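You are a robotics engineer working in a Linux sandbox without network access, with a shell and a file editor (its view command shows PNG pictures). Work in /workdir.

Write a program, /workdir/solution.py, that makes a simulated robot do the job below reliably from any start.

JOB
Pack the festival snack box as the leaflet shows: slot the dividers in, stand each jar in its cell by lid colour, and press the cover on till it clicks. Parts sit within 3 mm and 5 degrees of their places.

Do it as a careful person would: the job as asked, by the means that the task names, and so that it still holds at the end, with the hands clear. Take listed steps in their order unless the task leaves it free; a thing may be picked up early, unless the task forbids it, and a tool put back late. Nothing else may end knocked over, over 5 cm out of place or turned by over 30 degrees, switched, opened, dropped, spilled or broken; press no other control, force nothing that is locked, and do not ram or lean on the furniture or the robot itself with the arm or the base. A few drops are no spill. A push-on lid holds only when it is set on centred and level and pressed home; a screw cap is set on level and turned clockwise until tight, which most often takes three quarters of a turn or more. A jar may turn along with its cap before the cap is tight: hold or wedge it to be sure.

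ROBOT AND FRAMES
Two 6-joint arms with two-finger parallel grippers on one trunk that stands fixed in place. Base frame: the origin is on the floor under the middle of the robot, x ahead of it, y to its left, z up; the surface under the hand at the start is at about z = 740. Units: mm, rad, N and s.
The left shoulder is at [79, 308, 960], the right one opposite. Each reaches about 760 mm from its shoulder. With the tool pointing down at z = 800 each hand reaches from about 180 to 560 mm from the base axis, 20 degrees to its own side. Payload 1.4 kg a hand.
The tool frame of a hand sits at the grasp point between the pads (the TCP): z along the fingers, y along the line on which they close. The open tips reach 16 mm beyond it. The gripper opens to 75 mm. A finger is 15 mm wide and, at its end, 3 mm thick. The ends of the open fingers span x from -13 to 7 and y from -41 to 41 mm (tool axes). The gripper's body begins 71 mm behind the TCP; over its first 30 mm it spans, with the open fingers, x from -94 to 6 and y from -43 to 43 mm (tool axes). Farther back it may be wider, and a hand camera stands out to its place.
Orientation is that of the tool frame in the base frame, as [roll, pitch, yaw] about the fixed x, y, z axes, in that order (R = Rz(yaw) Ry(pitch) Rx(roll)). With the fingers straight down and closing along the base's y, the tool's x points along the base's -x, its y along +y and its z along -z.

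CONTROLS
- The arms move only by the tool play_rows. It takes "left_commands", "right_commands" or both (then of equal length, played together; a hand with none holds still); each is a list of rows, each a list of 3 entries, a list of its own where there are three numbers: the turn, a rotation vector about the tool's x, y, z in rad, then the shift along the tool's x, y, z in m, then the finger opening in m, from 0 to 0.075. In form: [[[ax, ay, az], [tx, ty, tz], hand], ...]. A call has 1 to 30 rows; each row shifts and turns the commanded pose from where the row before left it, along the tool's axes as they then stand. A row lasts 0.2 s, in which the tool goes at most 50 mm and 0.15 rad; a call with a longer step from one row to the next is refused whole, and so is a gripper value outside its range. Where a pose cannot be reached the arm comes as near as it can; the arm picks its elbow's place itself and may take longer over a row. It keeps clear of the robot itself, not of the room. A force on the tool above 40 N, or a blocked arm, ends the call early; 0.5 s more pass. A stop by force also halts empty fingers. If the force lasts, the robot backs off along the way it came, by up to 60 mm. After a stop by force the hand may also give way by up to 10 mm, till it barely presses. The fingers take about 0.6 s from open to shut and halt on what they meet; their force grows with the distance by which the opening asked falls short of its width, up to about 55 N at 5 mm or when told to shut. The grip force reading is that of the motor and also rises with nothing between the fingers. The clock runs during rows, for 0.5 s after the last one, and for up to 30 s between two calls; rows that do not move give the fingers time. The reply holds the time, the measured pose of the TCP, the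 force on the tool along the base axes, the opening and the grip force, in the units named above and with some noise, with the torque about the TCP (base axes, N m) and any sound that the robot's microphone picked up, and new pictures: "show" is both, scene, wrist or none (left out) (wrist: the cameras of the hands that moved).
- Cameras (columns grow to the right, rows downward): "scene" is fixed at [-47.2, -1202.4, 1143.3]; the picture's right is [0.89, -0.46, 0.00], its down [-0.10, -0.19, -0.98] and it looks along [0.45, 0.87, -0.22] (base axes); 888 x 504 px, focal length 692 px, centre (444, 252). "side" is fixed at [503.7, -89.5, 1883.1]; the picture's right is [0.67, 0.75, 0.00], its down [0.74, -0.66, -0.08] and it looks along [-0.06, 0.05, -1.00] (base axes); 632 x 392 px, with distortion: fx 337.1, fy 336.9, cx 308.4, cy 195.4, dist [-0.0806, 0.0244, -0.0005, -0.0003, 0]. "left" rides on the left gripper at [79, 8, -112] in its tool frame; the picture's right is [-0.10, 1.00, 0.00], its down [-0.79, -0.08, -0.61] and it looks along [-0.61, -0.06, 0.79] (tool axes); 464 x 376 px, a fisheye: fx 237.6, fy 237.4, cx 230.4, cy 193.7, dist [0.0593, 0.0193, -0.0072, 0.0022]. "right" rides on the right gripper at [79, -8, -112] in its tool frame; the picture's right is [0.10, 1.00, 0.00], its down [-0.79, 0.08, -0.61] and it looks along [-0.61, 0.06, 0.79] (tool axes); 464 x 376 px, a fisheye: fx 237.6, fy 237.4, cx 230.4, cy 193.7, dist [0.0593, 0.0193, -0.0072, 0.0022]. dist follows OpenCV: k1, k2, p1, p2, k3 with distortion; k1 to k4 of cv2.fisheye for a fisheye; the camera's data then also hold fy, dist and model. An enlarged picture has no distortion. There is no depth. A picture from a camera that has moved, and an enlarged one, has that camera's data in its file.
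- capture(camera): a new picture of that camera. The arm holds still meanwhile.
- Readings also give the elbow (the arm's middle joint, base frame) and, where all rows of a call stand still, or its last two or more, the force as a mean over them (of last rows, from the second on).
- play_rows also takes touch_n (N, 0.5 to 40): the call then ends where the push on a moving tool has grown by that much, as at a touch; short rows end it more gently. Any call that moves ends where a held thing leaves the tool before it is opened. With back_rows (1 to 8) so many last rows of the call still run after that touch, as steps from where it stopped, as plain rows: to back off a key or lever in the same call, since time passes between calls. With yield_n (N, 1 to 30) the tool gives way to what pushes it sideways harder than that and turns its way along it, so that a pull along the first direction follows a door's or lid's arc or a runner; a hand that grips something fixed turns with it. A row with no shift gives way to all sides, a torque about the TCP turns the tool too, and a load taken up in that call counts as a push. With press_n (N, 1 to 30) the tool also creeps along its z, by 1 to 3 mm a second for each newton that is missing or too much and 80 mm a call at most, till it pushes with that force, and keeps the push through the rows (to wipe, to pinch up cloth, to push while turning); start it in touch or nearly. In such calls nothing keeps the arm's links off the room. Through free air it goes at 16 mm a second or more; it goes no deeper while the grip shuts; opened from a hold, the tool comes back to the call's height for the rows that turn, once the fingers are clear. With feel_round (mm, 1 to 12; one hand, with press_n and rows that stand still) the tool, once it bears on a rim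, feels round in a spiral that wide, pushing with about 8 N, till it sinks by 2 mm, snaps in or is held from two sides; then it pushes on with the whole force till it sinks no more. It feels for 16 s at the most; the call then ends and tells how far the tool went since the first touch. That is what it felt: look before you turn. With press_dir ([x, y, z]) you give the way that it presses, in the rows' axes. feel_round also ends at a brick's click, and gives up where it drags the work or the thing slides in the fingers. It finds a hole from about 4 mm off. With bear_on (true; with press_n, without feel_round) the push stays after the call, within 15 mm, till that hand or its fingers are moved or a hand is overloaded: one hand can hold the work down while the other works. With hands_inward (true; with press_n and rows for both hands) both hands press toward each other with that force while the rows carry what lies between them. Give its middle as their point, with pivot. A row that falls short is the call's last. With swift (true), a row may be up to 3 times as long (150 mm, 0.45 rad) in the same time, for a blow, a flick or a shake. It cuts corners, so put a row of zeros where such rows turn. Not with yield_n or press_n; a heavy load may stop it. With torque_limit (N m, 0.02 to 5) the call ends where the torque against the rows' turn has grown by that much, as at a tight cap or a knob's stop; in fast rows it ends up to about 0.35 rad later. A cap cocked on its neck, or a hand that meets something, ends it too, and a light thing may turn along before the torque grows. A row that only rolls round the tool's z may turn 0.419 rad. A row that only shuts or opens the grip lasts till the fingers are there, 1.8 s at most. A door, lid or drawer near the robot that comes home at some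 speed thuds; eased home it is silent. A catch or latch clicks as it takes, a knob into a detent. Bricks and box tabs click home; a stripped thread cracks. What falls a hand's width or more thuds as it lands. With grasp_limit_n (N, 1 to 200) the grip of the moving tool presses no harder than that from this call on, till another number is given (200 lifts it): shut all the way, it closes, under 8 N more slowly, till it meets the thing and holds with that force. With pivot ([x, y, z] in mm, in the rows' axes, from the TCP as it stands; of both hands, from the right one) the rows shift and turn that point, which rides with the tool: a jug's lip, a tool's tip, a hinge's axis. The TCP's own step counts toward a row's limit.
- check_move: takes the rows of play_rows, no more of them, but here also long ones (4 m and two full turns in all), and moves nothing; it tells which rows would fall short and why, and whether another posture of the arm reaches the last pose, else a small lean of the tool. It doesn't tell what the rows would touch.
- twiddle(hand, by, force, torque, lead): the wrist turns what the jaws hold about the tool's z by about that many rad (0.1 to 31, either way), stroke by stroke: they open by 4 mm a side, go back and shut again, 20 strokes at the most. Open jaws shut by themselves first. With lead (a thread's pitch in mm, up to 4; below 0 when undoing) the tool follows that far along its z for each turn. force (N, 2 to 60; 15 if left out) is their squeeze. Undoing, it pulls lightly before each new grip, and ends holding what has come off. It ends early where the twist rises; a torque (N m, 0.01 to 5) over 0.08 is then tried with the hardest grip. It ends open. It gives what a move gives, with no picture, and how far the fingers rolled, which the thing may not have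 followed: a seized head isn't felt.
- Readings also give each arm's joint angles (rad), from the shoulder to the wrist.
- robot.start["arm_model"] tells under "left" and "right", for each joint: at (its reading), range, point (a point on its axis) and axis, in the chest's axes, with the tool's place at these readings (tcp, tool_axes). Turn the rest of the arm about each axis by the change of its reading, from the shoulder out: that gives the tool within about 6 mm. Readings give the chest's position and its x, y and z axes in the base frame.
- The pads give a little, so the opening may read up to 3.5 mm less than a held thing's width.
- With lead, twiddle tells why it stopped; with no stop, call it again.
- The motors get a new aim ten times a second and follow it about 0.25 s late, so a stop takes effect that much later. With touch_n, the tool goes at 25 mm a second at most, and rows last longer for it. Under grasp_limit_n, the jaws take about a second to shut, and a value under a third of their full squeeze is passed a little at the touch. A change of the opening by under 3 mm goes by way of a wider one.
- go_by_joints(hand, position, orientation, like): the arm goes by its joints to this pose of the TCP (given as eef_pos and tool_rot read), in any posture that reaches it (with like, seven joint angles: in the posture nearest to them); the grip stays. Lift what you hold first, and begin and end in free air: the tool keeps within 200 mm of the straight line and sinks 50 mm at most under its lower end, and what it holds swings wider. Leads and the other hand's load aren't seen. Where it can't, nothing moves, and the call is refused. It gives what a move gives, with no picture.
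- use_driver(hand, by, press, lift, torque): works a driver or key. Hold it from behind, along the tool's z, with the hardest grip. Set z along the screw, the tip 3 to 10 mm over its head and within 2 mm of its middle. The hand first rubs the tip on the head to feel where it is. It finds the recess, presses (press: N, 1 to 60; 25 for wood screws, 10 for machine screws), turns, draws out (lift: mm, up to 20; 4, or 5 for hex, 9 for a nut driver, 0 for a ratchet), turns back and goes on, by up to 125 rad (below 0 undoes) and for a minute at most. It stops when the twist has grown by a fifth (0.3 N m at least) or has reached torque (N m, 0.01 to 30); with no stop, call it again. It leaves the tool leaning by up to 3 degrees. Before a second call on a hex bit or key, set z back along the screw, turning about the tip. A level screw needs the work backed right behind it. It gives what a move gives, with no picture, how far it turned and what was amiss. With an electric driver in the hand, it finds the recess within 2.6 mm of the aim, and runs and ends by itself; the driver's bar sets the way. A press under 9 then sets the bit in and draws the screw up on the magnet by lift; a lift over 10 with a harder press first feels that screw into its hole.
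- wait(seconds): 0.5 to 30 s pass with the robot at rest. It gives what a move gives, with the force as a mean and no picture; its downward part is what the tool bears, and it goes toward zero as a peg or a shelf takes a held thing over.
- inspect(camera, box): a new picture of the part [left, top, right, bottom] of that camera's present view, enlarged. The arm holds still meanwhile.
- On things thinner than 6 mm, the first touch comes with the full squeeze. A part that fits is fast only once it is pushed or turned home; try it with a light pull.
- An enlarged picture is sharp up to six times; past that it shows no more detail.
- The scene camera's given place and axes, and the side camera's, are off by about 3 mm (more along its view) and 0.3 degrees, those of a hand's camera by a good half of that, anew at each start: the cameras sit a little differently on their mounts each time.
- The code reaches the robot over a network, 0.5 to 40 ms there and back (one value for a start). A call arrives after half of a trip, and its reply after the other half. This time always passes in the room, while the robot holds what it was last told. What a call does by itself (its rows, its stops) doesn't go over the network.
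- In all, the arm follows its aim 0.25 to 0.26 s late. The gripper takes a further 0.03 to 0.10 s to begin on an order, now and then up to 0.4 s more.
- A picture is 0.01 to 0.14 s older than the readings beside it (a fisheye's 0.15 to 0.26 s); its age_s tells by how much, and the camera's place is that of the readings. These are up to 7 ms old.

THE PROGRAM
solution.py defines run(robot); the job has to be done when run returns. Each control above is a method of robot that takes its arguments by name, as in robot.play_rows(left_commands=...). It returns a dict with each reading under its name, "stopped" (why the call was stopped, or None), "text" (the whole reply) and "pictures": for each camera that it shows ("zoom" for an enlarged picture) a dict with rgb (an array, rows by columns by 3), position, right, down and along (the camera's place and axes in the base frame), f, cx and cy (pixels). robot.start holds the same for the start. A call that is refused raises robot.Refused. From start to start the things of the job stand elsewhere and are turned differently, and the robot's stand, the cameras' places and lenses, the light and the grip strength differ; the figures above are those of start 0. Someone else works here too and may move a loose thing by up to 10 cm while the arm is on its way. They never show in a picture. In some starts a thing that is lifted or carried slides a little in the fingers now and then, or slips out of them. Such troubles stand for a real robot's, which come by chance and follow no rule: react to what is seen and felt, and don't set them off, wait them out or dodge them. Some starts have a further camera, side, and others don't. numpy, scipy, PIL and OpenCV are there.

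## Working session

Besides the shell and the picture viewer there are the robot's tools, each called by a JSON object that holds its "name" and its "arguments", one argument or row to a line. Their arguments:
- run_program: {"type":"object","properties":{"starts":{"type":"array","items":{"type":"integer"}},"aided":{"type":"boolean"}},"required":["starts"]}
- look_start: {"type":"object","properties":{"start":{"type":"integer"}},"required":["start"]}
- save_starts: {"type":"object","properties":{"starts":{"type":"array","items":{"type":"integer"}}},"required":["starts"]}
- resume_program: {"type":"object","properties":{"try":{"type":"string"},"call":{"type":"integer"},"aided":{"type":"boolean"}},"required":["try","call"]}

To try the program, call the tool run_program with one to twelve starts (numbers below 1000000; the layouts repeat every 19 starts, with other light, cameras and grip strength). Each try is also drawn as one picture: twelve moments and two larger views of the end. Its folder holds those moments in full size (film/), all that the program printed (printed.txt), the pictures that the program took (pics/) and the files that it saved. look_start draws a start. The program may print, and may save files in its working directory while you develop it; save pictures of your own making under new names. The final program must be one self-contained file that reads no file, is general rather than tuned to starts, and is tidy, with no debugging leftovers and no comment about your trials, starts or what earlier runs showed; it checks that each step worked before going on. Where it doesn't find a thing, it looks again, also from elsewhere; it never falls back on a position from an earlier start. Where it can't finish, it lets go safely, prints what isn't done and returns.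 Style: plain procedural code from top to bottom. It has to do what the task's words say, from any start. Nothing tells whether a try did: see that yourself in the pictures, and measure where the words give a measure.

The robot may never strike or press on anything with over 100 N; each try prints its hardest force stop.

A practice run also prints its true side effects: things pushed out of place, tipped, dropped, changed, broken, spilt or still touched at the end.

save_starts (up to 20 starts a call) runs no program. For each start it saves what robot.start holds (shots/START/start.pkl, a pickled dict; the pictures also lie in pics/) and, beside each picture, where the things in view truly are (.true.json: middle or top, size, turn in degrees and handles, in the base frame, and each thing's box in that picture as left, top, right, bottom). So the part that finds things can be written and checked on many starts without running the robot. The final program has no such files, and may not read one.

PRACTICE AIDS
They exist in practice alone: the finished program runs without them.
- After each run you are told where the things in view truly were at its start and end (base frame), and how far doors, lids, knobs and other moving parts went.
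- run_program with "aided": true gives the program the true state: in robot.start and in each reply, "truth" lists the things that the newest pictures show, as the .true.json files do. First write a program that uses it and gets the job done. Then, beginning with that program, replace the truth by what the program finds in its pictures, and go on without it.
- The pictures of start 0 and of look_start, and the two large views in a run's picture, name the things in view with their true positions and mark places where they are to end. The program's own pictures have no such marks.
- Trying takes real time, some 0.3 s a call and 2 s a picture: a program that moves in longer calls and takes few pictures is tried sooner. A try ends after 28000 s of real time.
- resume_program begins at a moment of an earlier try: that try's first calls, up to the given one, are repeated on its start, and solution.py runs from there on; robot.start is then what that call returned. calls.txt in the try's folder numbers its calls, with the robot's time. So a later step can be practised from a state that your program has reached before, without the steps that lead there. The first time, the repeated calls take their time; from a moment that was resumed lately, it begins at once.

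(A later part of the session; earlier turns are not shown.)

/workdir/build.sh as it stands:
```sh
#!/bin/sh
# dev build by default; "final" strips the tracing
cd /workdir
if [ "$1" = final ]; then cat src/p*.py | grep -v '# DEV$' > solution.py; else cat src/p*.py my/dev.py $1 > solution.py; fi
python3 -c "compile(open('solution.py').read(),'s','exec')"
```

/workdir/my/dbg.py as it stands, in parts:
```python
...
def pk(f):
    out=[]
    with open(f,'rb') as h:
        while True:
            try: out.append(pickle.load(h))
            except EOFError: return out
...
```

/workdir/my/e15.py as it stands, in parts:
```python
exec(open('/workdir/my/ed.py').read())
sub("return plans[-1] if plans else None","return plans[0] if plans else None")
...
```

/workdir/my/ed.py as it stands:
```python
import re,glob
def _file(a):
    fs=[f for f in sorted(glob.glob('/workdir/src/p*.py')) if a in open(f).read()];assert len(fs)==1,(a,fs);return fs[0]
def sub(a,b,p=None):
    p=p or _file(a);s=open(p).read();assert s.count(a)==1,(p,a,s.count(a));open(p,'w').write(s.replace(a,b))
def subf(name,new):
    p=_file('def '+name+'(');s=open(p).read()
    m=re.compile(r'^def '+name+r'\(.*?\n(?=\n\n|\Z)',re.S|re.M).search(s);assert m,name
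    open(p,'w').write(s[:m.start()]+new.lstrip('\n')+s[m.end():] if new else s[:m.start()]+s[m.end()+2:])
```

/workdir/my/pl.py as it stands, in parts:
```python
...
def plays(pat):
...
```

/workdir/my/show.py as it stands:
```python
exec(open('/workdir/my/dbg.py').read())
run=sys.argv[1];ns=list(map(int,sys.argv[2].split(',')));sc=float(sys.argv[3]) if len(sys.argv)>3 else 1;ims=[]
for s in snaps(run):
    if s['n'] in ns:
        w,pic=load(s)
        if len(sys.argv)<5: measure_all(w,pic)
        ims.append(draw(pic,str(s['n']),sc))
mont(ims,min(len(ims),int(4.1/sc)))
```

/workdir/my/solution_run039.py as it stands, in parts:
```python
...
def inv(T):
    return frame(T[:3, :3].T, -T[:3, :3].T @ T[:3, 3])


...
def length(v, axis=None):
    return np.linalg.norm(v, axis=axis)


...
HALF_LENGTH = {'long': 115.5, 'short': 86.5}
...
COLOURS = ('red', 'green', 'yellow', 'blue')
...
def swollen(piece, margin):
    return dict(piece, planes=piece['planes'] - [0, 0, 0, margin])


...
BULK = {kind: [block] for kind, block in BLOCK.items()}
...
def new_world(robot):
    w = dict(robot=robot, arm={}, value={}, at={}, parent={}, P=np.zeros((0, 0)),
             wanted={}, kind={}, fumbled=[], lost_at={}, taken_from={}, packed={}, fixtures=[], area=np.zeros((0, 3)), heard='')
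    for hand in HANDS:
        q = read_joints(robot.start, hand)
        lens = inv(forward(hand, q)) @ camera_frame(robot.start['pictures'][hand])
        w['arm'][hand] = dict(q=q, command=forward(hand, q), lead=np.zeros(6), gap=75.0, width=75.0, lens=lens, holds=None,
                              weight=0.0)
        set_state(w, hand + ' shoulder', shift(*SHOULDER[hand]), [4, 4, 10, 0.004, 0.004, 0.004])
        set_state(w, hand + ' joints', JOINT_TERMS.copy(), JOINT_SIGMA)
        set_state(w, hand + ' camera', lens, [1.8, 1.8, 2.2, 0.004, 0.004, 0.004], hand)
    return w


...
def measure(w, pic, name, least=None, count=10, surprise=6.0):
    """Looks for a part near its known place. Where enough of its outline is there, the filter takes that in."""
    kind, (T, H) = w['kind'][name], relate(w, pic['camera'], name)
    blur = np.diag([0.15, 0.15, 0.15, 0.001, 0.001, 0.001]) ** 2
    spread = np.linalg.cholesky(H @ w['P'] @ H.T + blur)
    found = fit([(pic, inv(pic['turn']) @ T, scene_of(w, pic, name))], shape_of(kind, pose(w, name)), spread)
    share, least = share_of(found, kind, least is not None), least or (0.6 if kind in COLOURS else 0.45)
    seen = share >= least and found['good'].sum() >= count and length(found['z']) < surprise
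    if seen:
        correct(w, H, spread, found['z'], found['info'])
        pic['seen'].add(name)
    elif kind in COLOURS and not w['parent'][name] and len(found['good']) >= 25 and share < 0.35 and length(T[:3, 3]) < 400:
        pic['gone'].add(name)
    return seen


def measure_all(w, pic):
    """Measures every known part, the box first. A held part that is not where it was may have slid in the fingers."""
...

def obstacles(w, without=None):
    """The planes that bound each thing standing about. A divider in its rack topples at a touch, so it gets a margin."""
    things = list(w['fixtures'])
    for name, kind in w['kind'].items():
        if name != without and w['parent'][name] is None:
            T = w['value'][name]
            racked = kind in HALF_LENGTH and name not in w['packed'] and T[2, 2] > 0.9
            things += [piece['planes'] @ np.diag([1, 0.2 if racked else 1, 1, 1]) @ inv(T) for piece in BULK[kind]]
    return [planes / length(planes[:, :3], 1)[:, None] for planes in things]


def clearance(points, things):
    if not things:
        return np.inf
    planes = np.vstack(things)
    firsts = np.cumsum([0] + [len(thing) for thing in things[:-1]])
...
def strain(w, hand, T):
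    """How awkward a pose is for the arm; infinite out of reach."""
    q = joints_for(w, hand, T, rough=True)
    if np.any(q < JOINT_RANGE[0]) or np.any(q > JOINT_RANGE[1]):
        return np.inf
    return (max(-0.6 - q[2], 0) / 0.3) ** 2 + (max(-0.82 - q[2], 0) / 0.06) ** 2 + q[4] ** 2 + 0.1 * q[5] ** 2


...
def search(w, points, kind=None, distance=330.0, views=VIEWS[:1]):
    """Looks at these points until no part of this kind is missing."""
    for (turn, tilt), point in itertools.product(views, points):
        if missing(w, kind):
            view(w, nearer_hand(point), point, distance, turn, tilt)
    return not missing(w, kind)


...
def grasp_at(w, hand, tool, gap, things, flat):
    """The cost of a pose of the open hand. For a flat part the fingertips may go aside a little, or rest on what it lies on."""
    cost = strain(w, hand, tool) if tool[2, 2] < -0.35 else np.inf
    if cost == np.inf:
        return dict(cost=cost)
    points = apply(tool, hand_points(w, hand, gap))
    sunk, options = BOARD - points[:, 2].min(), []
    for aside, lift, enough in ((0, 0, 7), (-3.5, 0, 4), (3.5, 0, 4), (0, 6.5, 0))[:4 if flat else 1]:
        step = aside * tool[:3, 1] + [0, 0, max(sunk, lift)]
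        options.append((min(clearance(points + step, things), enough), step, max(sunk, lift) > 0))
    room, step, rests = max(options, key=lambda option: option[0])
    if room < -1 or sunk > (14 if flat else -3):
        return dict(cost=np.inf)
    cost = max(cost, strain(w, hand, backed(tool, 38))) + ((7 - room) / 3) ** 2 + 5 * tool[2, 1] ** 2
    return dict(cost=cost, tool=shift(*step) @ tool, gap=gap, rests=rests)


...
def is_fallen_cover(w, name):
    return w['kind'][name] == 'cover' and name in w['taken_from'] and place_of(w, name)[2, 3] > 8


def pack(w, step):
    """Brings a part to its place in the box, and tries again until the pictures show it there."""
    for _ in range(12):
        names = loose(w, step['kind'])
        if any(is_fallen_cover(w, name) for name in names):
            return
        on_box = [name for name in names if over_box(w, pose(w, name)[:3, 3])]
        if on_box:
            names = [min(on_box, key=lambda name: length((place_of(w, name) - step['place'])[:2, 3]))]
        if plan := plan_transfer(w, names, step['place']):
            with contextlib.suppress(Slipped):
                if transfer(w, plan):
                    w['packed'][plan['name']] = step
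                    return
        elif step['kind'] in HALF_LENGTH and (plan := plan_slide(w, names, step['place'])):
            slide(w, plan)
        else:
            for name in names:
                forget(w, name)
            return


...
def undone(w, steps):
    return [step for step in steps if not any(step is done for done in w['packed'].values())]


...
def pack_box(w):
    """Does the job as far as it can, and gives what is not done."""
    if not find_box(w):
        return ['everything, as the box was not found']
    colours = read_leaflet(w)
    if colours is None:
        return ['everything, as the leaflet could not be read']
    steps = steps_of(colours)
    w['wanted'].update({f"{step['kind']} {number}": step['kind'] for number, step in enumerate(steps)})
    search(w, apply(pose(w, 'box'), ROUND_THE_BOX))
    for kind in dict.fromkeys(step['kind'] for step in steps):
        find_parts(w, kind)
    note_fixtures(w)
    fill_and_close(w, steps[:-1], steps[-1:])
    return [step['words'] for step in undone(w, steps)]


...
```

View /workdir/runs/041_start131/film.png

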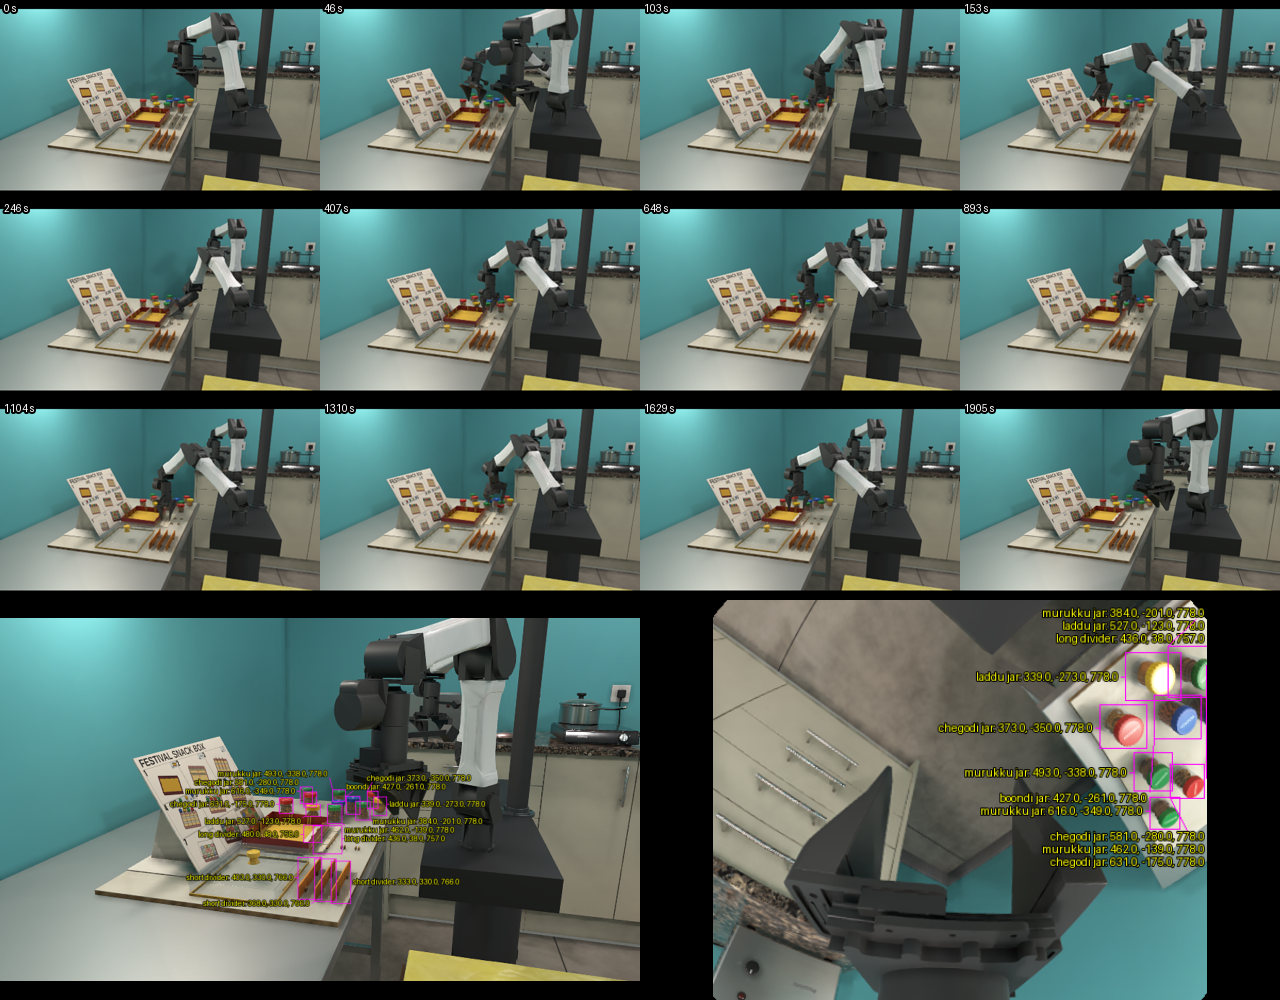

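```bash
cd /workdir && grep -E " look " runs/041_start131/trace.txt | cut -d' ' -f1 | tr '\n' ' '; ls runs/041_start131/pics | head -4; ls runs/041_start131/pics/*zoom.png | wc -l; grep -c " look " runs/041_start131/trace.txt; python my/show.py 041_start131 71,77,105,123,133,290,334,360,365,401,414,499 0.85 x
```

```text
67 69 71 73 77 83 90 103 105 107 109 114 121 123 125 127 134 144 151 162 164 166 168 175 186 193 204 206 208 210 217 228 235 246 248 250 252 259 270 277 288 290 292 294 301 312 319 332 334 336 344 346 348 358 360 362 364 368 374 376 378 382 385 390 391 397 398 400 401 407 408 412 414 416 419 424 426 431 433 435 443 445 447 449 451 453 455 462 473 480 491 493 495 497 499 501 503 510 521 528 088_zoom.json
088_zoom.png
090_zoom.json
090_zoom.png
101
100
```

View /workdir/my/a.png

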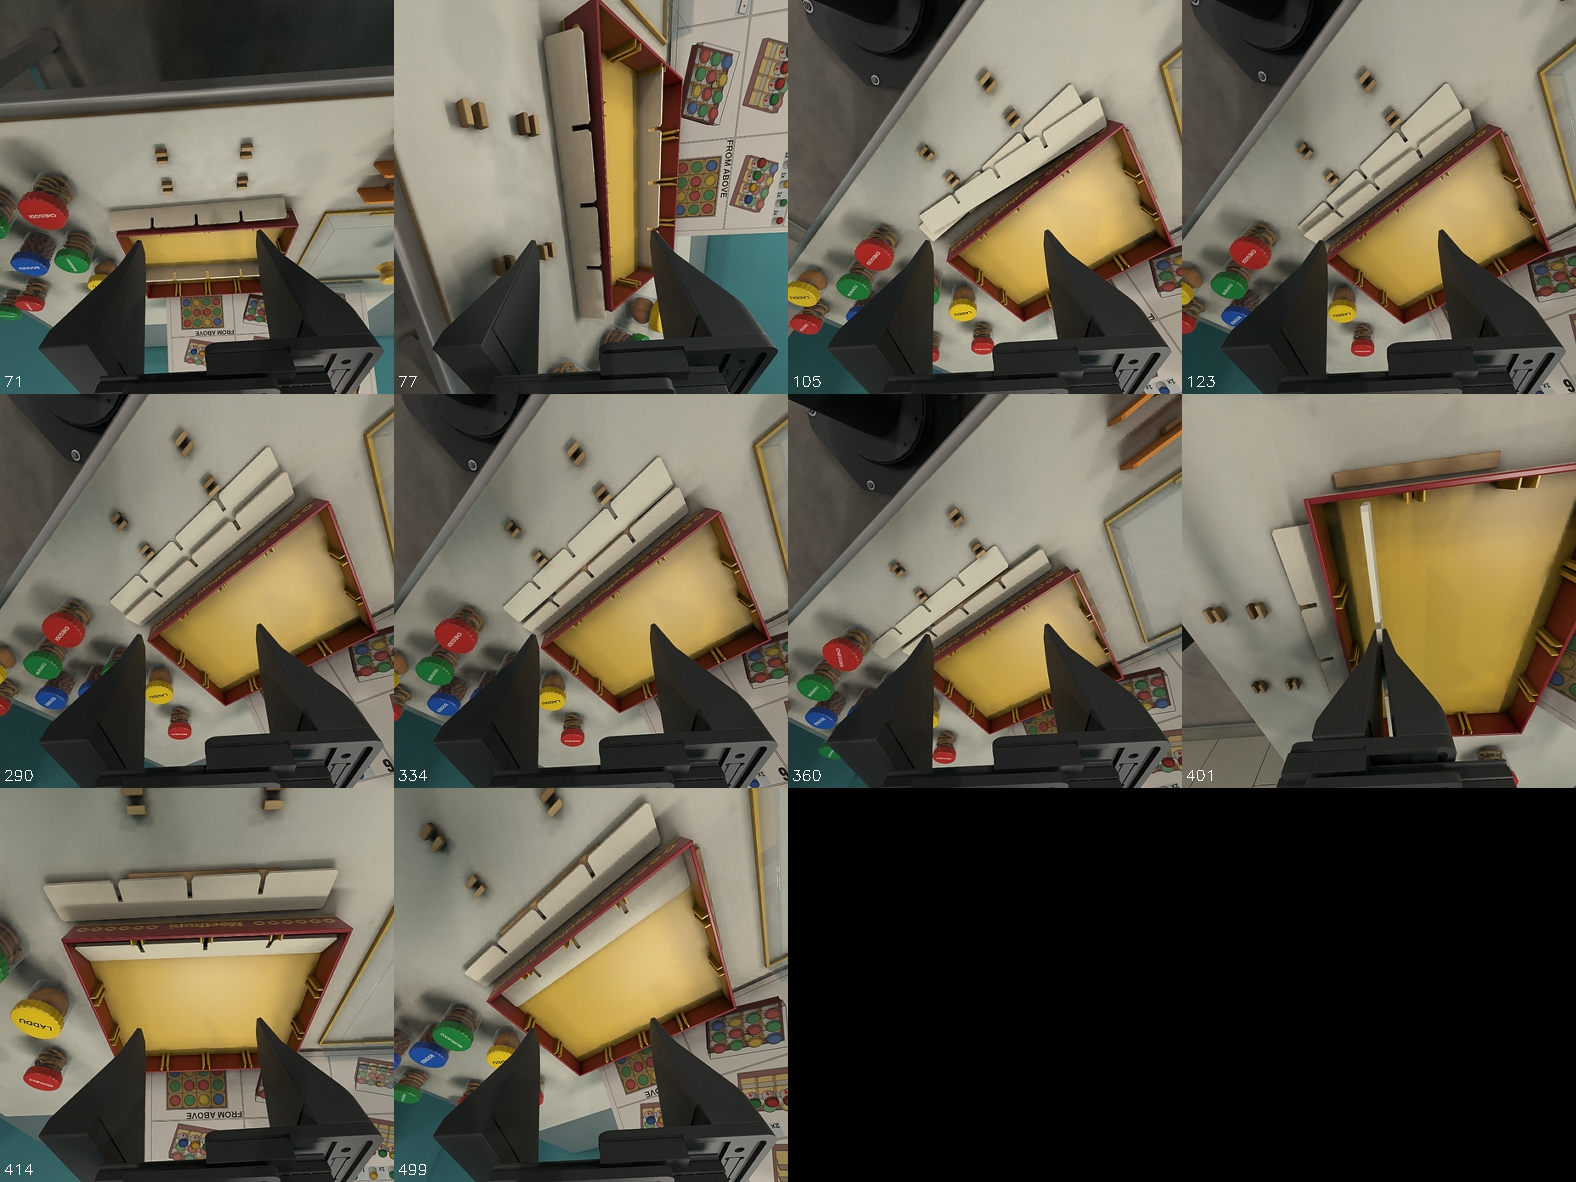

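```bash
cd /workdir && cp my/solution_run039.py solution.py && grep -n go_by_joints -B2 -A1 runs/041_start131/calls.txt | tr '\n' ';'; echo; python - <<'E'
exec(open('/workdir/my/dbg.py').read())
for p in pk('/workdir/runs/041_start131/plays.pkl'):
    if 95<=p['n']<=102 or 325<=p['n']<=331: print(p['n'],np.degrees(p['q0']).round(),np.degrees(p['q']).round(),p['ok'],p['force'])
E
grep -E "^(9[6-9]|10[0-9]|36[2-9]) " runs/041_start131/trace.txt | grep -v discover | cut -c1-200
```

```text
60-60 162.7 s play_rows;61-61 167.0 s play_rows;62:62 167.8 s go_by_joints;63:63 168.5 s go_by_joints;64-64 172.2 s play_rows;--;97-97 264.3 s play_rows;98-98 266.1 s play_rows;99:99 266.8 s go_by_joints;100:100 267.5 s go_by_joints;101-101 270.2 s play_rows;--;116-116 333.4 s play_rows;117-117 336.0 s play_rows;118:118 336.8 s go_by_joints;119:119 337.5 s go_by_joints;120-120 341.8 s play_rows;--;326-326 1110.0 s play_rows;327-327 1112.2 s play_rows;328:328 1112.9 s go_by_joints;329:329 1113.7 s go_by_joints;330-330 1116.4 s play_rows;--;535-535 1889.9 s play_rows;536-536 1891.6 s play_rows;537:537 1892.3 s go_by_joints;538:538 1893.1 s go_by_joints;539-539 1895.8 s play_rows;
95 [-59.  56.  -2. -72.  59. -32.] [-59.  56.  -2. -71.  59. -32.] True [ 1.2 -1.7  3.6]
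96 [-59.  56.  -2. -71.  59. -32.] [-59.  56.  -2. -72.  58. -32.] True [ 0.2 -0.9  5.9]
97 [-59.  56.  -2. -72.  58. -32.] [-60.  57.  -1. -71.  56. -30.] True [-2.  -0.8  6.4]
100 [-60.  57.  -1. -71.  56. -30.] [-60.  56.  -2. -71.  59. -31.] False [-0.5  0.2  1.1]
101 [-60.  56.  -2. -71.  59. -31.] [-65.  50.   2. -60.  60. -21.] True [ 0.2 -3.2 -1.1]
102 [-65.  50.   2. -60.  60. -21.] [-38.  44. -33. -15.   2.   1.] True [-4.   3.3 -1.6]
325 [-39.  57. -21. -32.   1. -52.] [-39.  57. -21. -32.   1. -52.] True [ 0.9 -0.9  6.9]
326 [-39.  57. -21. -32.   1. -52.] [-39.  56. -22. -33.   2. -51.] True [-0.2  0.   9.6]
329 [-39.  56. -22. -33.   2. -51.] [-39.  55. -22. -32.   2. -51.] False [-0.6 -0.1 -0.7]
330 [-39.  55. -22. -32.   2. -51.] [-38.  51. -28. -22.   2. -51.] True [-0.5 -0.6 -1.8]
331 [-38.  51. -28. -22.   2. -51.] [-36.  52. -46.  -9.   3.   1.] True [-4.2  3.6 -1.9]
96 push 8 d [-0.5 -1.1 -1.9] F [ 0.2 -0.9  5.9]
97 gap 0.0 2.7 52.8 moved [-9.1 -3.1 -9.2]
98 NOTE left hand out of reach, approached as far as the arm can: row 1 (row 1: the arm can't take that pose from this posture; short by 0.0 mm and 0.087 rad)
100 gap 41 40.6 0.1 moved [ 5.5  1.1 10.5]
101 move l 8 [375.  12. 817.] err [-1.2 -0.8 -3.5] [-0.1  0.5  0. ] F [ 0. -3. -1.] w 40.6
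101 TAKE -> False
101 FORGET long 1 [423.   38.7 752. ]
101 PUT long 1 False off False
102 move l 23 [403.  44. 914.] err [ 0.3 -0.  -0. ] [-0.3 -0.1 -0.2] F [-4.  3. -2.] w 74.5
103 look l box!:0.30/324/z3 long0!:0.01/128
104 move l 11 [365.  27. 905.] err [-0.9 -0.6 -1.7] [ 0.2  0.1 -0. ] F [ 2. -3.  0.] w 74.5
105 look l box!:0.23/267 long0!:0.00/57 green12!:0.90/10
106 move l 19 [402.  94. 905.] err [ 1.   1.1 -1.1] [ 0.1 -0.   0.3] F [ 2. -2.  0.] w 74.5
107 look l box!:0.17/241 long0!:0.00/140
107 FALLEN long 1 [-89.9  -3.6  12. ][-80.8 -71.8  56.1] [(0.93, 308, [-90.0, -4.0, 12.0]), (0.93, 306, [-90.0, -4.0, 11.0])] 27
107 == TAKE long 1 left [401. -52. 769.] cost 48.1 lean 0 0 STOPOVER [-45.9 194.9  38.5][ 88.4 -19.6 -19.6] tilt 15 heading -98 t 284.7
108 move l 15 [401. -52. 824.] err [-1.  -2.9  1.1] [-0.2 -0.3 -0.3] F [-0. -0.  1.] w 74.5
109 look l box!:0.30/97/z3 long1:0.96/56 red10!:0.00/15 | at [-103.2   -1.2    9.3] tilt[  2.1 -56.1]
362 look l box!:0.27/281 cover17!:0.43/77 long0!:0.03/94 green14:1.00/39/z4 green12!:0.42/26
362 FALLEN long 1 [-100.2  -51.5    1.5][ 69.8 -68.4 -68.4] [(0.87, 279, [-100.0, -52.0, 2.0]), (0.87, 279, [-100.0, -52.0, 2.0])] 36
362 == TAKE long 1 left [410. -88. 769.] cost 50.4 lean 0 0 STOPOVER [-45.8 195.   38.5][ 88.4 -19.6 -19.6] tilt 34 heading -88 t 1275.7
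363 move l 18 [410. -88. 824.] err [-1.9 -2.   1.4] [ 0.  -0.1 -0.4] F [-0. -1.  2.] w 74.9
364 look l box!:0.28/72 long1:0.97/67 red8:0.68/31/z5 green14!:1.00/27/z7 yellow15:1.00/28/z5 green7!:0.85/34/z7 blue5:0.61/38/z3 yellow6:0.91/23/z5 | at [-113.8  -52.7    1.5] tilt[-0.  57.3]
365 move l 8 [411. -88. 769.] err [12.8  2.8  2.6] [-1.9 -0.9  1.3] F [-0.  2.  6.] w 40.6
366 HEARD thud, thud
366 move l 9 [411. -88. 769.] err [ 1.4 -1.6  1.6] [-0.6 -0.4  0. ] F [-1.  2.  0.] w 40.6
367 settle l True 2 [13.5  3.3] [1.1 0.9]
368 look l box!:0.18/61 long1:0.81/78 red8!:0.00/15 blue5!:0.55/22 red10:1.00/20/z3 green12!:0.00/11 | at [-113.8  -53.     1.5] tilt[-0.  57.3]
369 settle l True 1 [2.2 1.2] [1.4 0.6]
```

```bash
cd /workdir && python - <<'E'
import re,glob,numpy as np,collections
from scipy.spatial.transform import Rotation as R
rows=[]
for f in sorted(glob.glob('runs/03[138]_*/trace.txt')):
    last=None
    for l in open(f):
        m=re.match(r'(\d+) FALLEN ((short|long) \d) \[([^\]]*)\]\[([^\]]*)\]',l)
        if m: last=[m[2],R.from_rotvec(np.radians(np.array(m[5].split(),float))).as_matrix()[2,2],None];continue
        if last and '== TAKE' in l: last[2]=last[0] in l
        m=re.match(r'\d+ gap 0.0 (\S+)',l)
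        if m and last and last[2]: rows.append((round(abs(last[1]),2),float(m[1]),last[0][0],f[5:17]));last=None
print([r for r in sorted(rows) if .3<r[0]<.99])
# longest streak of pictures in which the box should show but doesn't
out=collections.Counter()
for f in sorted(glob.glob('runs/029_*/trace.txt')+glob.glob('runs/03*/trace.txt')+glob.glob('runs/041*/trace.txt')):
    n=top=0
    for l in open(f):
        if ' look ' not in l: continue
        m=re.search(r'box(!?):([\d.]+)/(\d+)',l)
        if m and not m[1]: n=0
        elif m and float(m[2])<.35 and int(m[3])>=150: n+=1;top=max(top,n)
    out[top]+=1
    if top>1: print(f,top)
print(out)
E
grep -n "s=' '.join" my/dev.py | cut -c150-420
```

```text
[(np.float64(0.32), 26.2, 'l', '033_start115'), (np.float64(0.32), 26.8, 'l', '031_start81/'), (np.float64(0.33), 0.0, 's', '033_start110'), (np.float64(0.33), 26.3, 'l', '033_start119'), (np.float64(0.34), 25.9, 'l', '033_start109'), (np.float64(0.34), 26.2, 's', '038_start134'), (np.float64(0.35), 25.2, 'l', '033_start115'), (np.float64(0.35), 25.8, 'l', '033_start109'), (np.float64(0.36), 25.7, 's', '033_start112'), (np.float64(0.36), 26.7, 's', '033_start109'), (np.float64(0.38), 0.0, 's', '031_start79/'), (np.float64(0.38), 26.2, 's', '033_start109'), (np.float64(0.38), 27.2, 'l', '033_start111'), (np.float64(0.39), 0.0, 's', '031_start81/'), (np.float64(0.39), 0.0, 's', '031_start81/'), (np.float64(0.39), 0.0, 's', '031_start87/'), (np.float64(0.4), 0.0, 's', '031_start79/'), (np.float64(0.4), 2.0, 's', '031_start77/'), (np.float64(0.41), 0.0, 'l', '031_start76/'), (np.float64(0.42), 3.5, 's', '033_start121'), (np.float64(0.43), 26.7, 'l', '031_start76/'), (np.float64(0.44), 0.0, 's', '031_start81/'), (np.float64(0.45), 4.9, 'l', '033_start119'), (np.float64(0.45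), 26.8, 's', '033_start114'), (np.float64(0.48), 0.0, 's', '033_start117'), (np.float64(0.51), 0.0, 's', '033_start110'), (np.float64(0.95), 7.8, 's', '033_start121'), (np.float64(0.98), 0.0, 'l', '033_start108')]
runs/041_start131/trace.txt 38
Counter({0: 57, 1: 12, 38: 1})
 n,ok,f,d in pic.get('fits',[]) if f['marks']>=10 and (not ok or length(f['z'])>3 or n in('box',_T.get('name'))))
```

```bash
cd /workdir && cat > /tmp/e.py <<'E'
exec(open('/workdir/my/ed.py').read())
sub("""    cost = strain(w, hand, tool) if tool[2, 2] < -0.35 else np.inf
""","""    on_its_side = tool[2, 2] > -0.35 or flat and abs(tool[2, 1]) > 0.5
    cost = np.inf if on_its_side else strain(w, hand, tool)
""")
subf('obstacles','''
def obstacles(w, without=None):
    """The planes that bound each thing standing about, other than the part to be handled.

    What topples at a touch gets a margin: a divider in its rack, and a loose jar while a divider is handled.
    """
    things = list(w['fixtures'])
    for name, kind in w['kind'].items():
        if name != without and w['parent'][name] is None:
            T, is_loose = w['value'][name], name not in w['packed']
            widened = np.diag([1, 0.2 if is_loose and kind in HALF_LENGTH and T[2, 2] > 0.9 else 1, 1, 1])
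            margin = 6 if is_loose and kind in COLOURS and w['kind'].get(without) in HALF_LENGTH else 0
            things += [swollen(piece, margin)['planes'] @ widened @ inv(T) for piece in BULK[kind]]
    return [planes / length(planes[:, :3], 1)[:, None] for planes in things]
''')
sub("fixtures=[], area=np.zeros((0, 3)), heard='')","fixtures=[], area=np.zeros((0, 3)),\n             heard='', box_missed=0)")
sub("""        pic['gone'].add(name)
    return seen
""","""        pic['gone'].add(name)
    if kind == 'box':
        w['box_missed'] = 0 if seen else w['box_missed'] + (len(found['good']) >= 150 and share < 0.35)
    return seen
""")
sub("""def pack(w, step):
""","""def box_has_moved(w):
    return w['box_missed'] >= 3


def pack(w, step):
""")
sub("        if any(is_fallen_cover(w, name) for name in names):\n","        if box_has_moved(w) or any(is_fallen_cover(w, name) for name in names):\n")
sub("""    return [step['words'] for step in undone(w, steps)]
""","""    not_done = [step['words'] for step in undone(w, steps)]
    return not_done + ['the box is out of its place'] * box_has_moved(w)
""")
E
python /tmp/e.py && ./build.sh /tmp/x.py && cat /tmp/x.py
```

```text
def _run(robot):
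    w=_resume(robot,'038_start131',65)
    steps=steps_of(['blue','yellow','green','red','green','red','red','green','red','green','yellow','blue'])
    _T['most']=14
    print(pack_in_order(w,steps[1:2]))
    for hand in HANDS: park(w,hand)
```

{"name": "resume_program", "arguments": {
  "try": "038_start131",
  "call": 65,
  "aided": true
}}

```text
start 131: the program ran to its end; ended at 1320 s after 168 calls; force stops 0; side effects: none; picture: runs/042_start131/film.png
truly, at the start (base frame, mm): long divider middle [342.0, 50.0, 766.0], turned -90.0 degrees; long divider middle [380.0, 50.0, 766.0], turned -90.0 degrees; short divider middle [332.0, 330.0, 766.0], turned -90.0 degrees; short divider middle [367.0, 330.0, 766.0], turned -90.0 degrees; short divider middle [402.0, 330.0, 766.0], turned -90.0 degrees; boondi jar middle [426.0, -261.0, 778.0], turned -89.0 degrees; laddu jar middle [526.0, -123.0, 778.0], turned -118.0 degrees; murukku jar middle [383.0, -201.0, 778.0], turned 95.0 degrees; chegodi jar middle [580.0, -280.0, 778.0], turned -18.0 degrees; murukku jar middle [461.0, -139.0, 778.0], turned 175.0 degrees; chegodi jar middle [372.0, -350.0, 778.0], turned -90.0 degrees; chegodi jar middle [630.0, -175.0, 778.0], turned 49.0 degrees; murukku jar middle [492.0, -338.0, 778.0], turned -73.0 degrees; chegodi jar middle [372.0, -125.0, 778.0], turned -90.0 degrees; murukku jar middle [615.0, -349.0, 778.0], turned -105.0 degrees; laddu jar middle [338.0, -273.0, 778.0], turned -131.0 degrees
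truly, at the end (base frame, mm): long divider middle [546.0, 50.0, 770.0], turned -90.0 degrees; long divider middle [418.0, -29.0, 764.0], turned -90.0 degrees; short divider middle [332.0, 330.0, 766.0], turned -90.0 degrees; short divider middle [367.0, 330.0, 766.0], turned -90.0 degrees; short divider middle [402.0, 330.0, 766.0], turned -90.0 degrees; boondi jar middle [426.0, -261.0, 778.0], turned -89.0 degrees; laddu jar middle [526.0, -123.0, 778.0], turned -118.0 degrees; murukku jar middle [383.0, -201.0, 778.0], turned 95.0 degrees; chegodi jar middle [580.0, -280.0, 778.0], turned -18.0 degrees; murukku jar middle [461.0, -139.0, 778.0], turned 175.0 degrees; chegodi jar middle [372.0, -350.0, 778.0], turned -90.0 degrees; chegodi jar middle [630.0, -175.0, 778.0], turned 49.0 degrees; murukku jar middle [492.0, -338.0, 778.0], turned -73.0 degrees; chegodi jar middle [372.0, -125.0, 778.0], turned -90.0 degrees; murukku jar middle [615.0, -349.0, 778.0], turned -105.0 degrees; laddu jar middle [338.0, -273.0, 778.0], turned -131.0 degrees
False
```

```bash
cd /workdir && ./build.sh final; grep -vE " move | discover | look | settle " runs/042_start131/trace.txt | cut -c1-180 | head -50
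```

```text
65 ==== PACK long [-29.   0.] box [521.9  52.5] 0.39
71 FALLEN long 1 False [(0.58, 283, [-219.0, -4.0, -14.0]), (0.6, 42, [25.0, 0.0, 28.0])] 34
77 FALLEN long 1 False [(0.72, 194, [-105.0, -13.0, 1.0]), (0.57, 125, [-81.0, 3.0, 1.0])] 36
83 FALLEN long 1 [-104.6  -13.1   -0.2][-17.5  17.1 -87.2] [(0.87, 288, [-105.0, -13.0, -0.0]), (0.87, 288, [-105.0, -13.0, -0.0])] 37
83 PLAN ['long 1'] None 5.9
83 PLAN ['long 1'] None 5.6
83 PLAN ['long 1'] None 6.0
83 == SLIDE long 1 left [  2.3 -65. ]
87 FORGET long 1 [419.7 -26.3 752. ]
95 FALLEN long 1 False [(0.56, 228, [-118.0, -79.0, 16.0]), (0.56, 225, [-117.0, -79.0, 14.0])] 33
102 FALLEN long 1 False [(0.77, 210, [-80.0, -6.0, -2.0]), (0.45, 109, [-109.0, -80.0, 2.0])] 32
108 FALLEN long 1 False [(0.68, 205, [133.0, 61.0, -8.0]), (0.46, 152, [103.0, 11.0, 18.0])] 29
115 FALLEN long 1 False [(0.64, 362, [-214.0, -187.0, 11.0]), (0.64, 287, [-217.0, -206.0, 31.0])] 33
121 FALLEN long 1 False [(0.95, 193, [127.0, 24.0, -8.0]), (0.94, 101, [46.0, -4.0, 7.0])] 33
127 FALLEN long 1 False [(0.59, 224, [57.0, -439.0, 5.0]), (0.51, 287, [-224.0, -330.0, -14.0])] 31
133 FALLEN long 1 False [(0.48, 51, [14.0, -80.0, 38.0]), (0.26, 88, [17.0, -78.0, 34.0])] 29
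140 FALLEN long 1 False [(0.77, 191, [-73.0, 296.0, -7.0]), (0.35, 161, [-110.0, 412.0, 3.0])] 29
146 FALLEN long 1 False [(0.64, 212, [72.0, 255.0, 44.0]), (0.62, 203, [101.0, 235.0, 11.0])] 29
153 FALLEN long 1 False [(0.39, 91, [164.0, 143.0, 12.0]), (0.19, 172, [-25.0, -412.0, 2.0])] 27
160 FALLEN long 1 False [(0.56, 133, [91.0, 298.0, 10.0]), (0.49, 137, [-84.0, 324.0, 3.0])] 28
160 PLAN [] None 0.0
160 PACK FAILED
160 ==== PACK long [-29.   0.] box [521.9  52.5] 0.39
167 FALLEN long 1 False [(0.64, 253, [-109.0, -79.0, 2.0]), (0.54, 218, [-117.0, -79.0, 14.0])] 28
174 FALLEN long 1 False [(0.69, 207, [-81.0, -6.0, -2.0]), (0.46, 126, [-96.0, -23.0, 30.0])] 33
180 FALLEN long 1 False [(0.32, 108, [101.0, 6.0, 13.0]), (0.29, 111, [-107.0, -79.0, -2.0])] 37
187 FALLEN long 1 False [(0.71, 291, [-222.0, -177.0, -0.0]), (0.67, 364, [-214.0, -190.0, 11.0])] 34
193 FALLEN long 1 False [(0.95, 104, [46.0, -4.0, 8.0]), (0.79, 158, [133.0, 25.0, -16.0])] 35
199 FALLEN long 1 False [(0.58, 229, [54.0, -439.0, 5.0]), (0.55, 251, [-224.0, -330.0, -12.0])] 43
205 FALLEN long 1 False [(0.46, 53, [14.0, -78.0, 37.0]), (0.4, 90, [16.0, -79.0, 37.0])] 40
212 FALLEN long 1 False [(0.63, 153, [-75.0, 304.0, -5.0]), (0.49, 133, [-91.0, 281.0, 16.0])] 43
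218 FALLEN long 1 False [(0.6, 197, [86.0, 196.0, 41.0]), (0.66, 108, [96.0, 232.0, 17.0])] 44
225 FALLEN long 1 False [(0.47, 93, [152.0, 112.0, 24.0]), (0.2, 47, [127.0, -20.0, 13.0])] 34
232 FALLEN long 1 False [(0.58, 140, [100.0, 300.0, 12.0]), (0.53, 136, [-84.0, 324.0, 2.0])] 40
232 PLAN [] None 0.0
232 PACK FAILED
233 END real 1733 cpu 896
```

```bash
cd /workdir && ./build.sh final && grep -c DEV solution.py; md5sum solution.py my/solution_run039.py; wc -l solution.py; python -c "import ast;ast.parse(open('solution.py').read())"; diff my/solution_run039.py solution.py
```

```text
0
b42f0f78bec68b32d233ba252f9c2d6a  solution.py
b00ad238d640101b6b5fc15d2d424d47  my/solution_run039.py
1751 solution.py
447,448c447
<     A divider looks alike all along, so no quarter of it may be amiss. To be seen whole it must show them all,
<     and its top edge with the notches.
---
>     A divider looks alike all along, so no quarter of it may be amiss. To be seen whole it must show them all, and its notches.
457,458c456
<         return min(share, good[z > DIVIDER_HEIGHT - 0.5].sum() / 20,
<                    *(1.5 * group.sum() / max(len(group), 15) for group in groups + [upright_edges]))
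---
>         return min(share, *(1.5 * group.sum() / max(len(group), 15) for group in groups + [upright_edges]))
476c474,475
<              wanted={}, kind={}, fumbled=[], lost_at={}, taken_from={}, packed={}, fixtures=[], area=np.zeros((0, 3)), heard='')
---
>              wanted={}, kind={}, fumbled=[], lost_at={}, taken_from={}, packed={}, fixtures=[], area=np.zeros((0, 3)),
>              heard='', box_missed=0)
599a599,600
>     if kind == 'box':
>         w['box_missed'] = 0 if seen else w['box_missed'] + (len(found['good']) >= 150 and share < 0.35)
792c793,796
<     """The planes that bound each thing standing about. A divider in its rack topples at a touch, so it gets a margin."""
---
>     """The planes that bound each thing standing about, other than the part to be handled.
> 
>     What topples at a touch gets a margin: a divider in its rack, and a loose jar while a divider is handled.
>     """
796,798c800,803
<             T = w['value'][name]
<             racked = kind in HALF_LENGTH and name not in w['packed'] and T[2, 2] > 0.9
<             things += [piece['planes'] @ np.diag([1, 0.2 if racked else 1, 1, 1]) @ inv(T) for piece in BULK[kind]]
---
>             T, is_loose = w['value'][name], name not in w['packed']
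>             widened = np.diag([1, 0.2 if is_loose and kind in HALF_LENGTH and T[2, 2] > 0.9 else 1, 1, 1])
>             margin = 6 if is_loose and kind in COLOURS and w['kind'].get(without) in HALF_LENGTH else 0
>             things += [swollen(piece, margin)['planes'] @ widened @ inv(T) for piece in BULK[kind]]
1241c1246,1247
<     cost = strain(w, hand, tool) if tool[2, 2] < -0.35 else np.inf
---
>     on_its_side = tool[2, 2] > -0.35 or flat and abs(tool[2, 1]) > 0.5
>     cost = np.inf if on_its_side else strain(w, hand, tool)
1627a1634,1637
> def box_has_moved(w):
>     return w['box_missed'] >= 3
> 
> 
1632c1642
<         if any(is_fallen_cover(w, name) for name in names):
---
>         if box_has_moved(w) or any(is_fallen_cover(w, name) for name in names):
1732c1742,1743
<     return [step['words'] for step in undone(w, steps)]
---
>     not_done = [step['words'] for step in undone(w, steps)]
>     return not_done + ['the box is out of its place'] * box_has_moved(w)
```

```bash
cd /workdir; cat my/ver.py; cat my/last.py; cat my/ev.py
```

```text
import sys,numpy as np
COL='BYGRGRRGRGYB';CELLS=58*np.array([(x,y) for x in (1,0,-1) for y in (1.5,.5,-.5,-1.5)])
for l in sys.stdin:
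    if not l.strip(): continue
    s,*v=l.split();P=np.array([list(map(float,p.split(','))) for p in v]);assert len(P)==16
    c=np.array([P[:2,0].mean(),P[2:5,1].mean()]);P=P-c
    dv=max(min(np.hypot(*(p-q)) for q in [(29,0),(-29,0),(0,58),(0,0),(0,-58)]) for p in P[:5])
    d=np.linalg.norm(P[5:,None]-CELLS,axis=2);k=d.argmin(1)
    print(s,'box',c,'dividers %.1f jars %.1f'%(dv,d.min(1).max()),'colours',''.join(COL[i] for i in k)=='BYGRGRRGRGY','cells',len(set(k)),'unlisted cell',set(range(12))-set(k))
import sys,glob,os,cv2,numpy as np
for back,out in ((2,'a'),(1,'b')):
    ims=[]
    for d in sorted(glob.glob(f'/workdir/runs/{sys.argv[1]}_start*')):
        fs=sorted(glob.glob(d+'/pics/*_zoom.png'),key=lambda f:int(os.path.basename(f).split('_')[0]))
        im=cv2.resize(cv2.imread(fs[-back]),(400,400),interpolation=cv2.INTER_AREA);cv2.putText(im,d.split('start')[1],(4,392),0,.7,(0,255,255),2);ims.append(im)
    while len(ims)%4: ims.append(ims[0]*0)
    cv2.imwrite(f'/workdir/my/{out}.png',np.vstack([np.hstack(ims[i:i+4]) for i in range(0,len(ims),4)]))
import sys,glob
for d in sorted(glob.glob(f'/workdir/runs/{sys.argv[1]}_start*')):
    C=[l.split() for l in open(d+'/calls.txt')]
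    print(d.split('/')[-1],len(C),'joints',[int(c[0]) for c in C if c[3]=='go_by_joints'],'long gaps',[(int(b[0]),round(float(b[1])-float(a[1]))) for a,b in zip(C,C[1:]) if float(b[1])-float(a[1])>14],'extra',[' '.join(c) for c in C if len(c)>4][:3])
```

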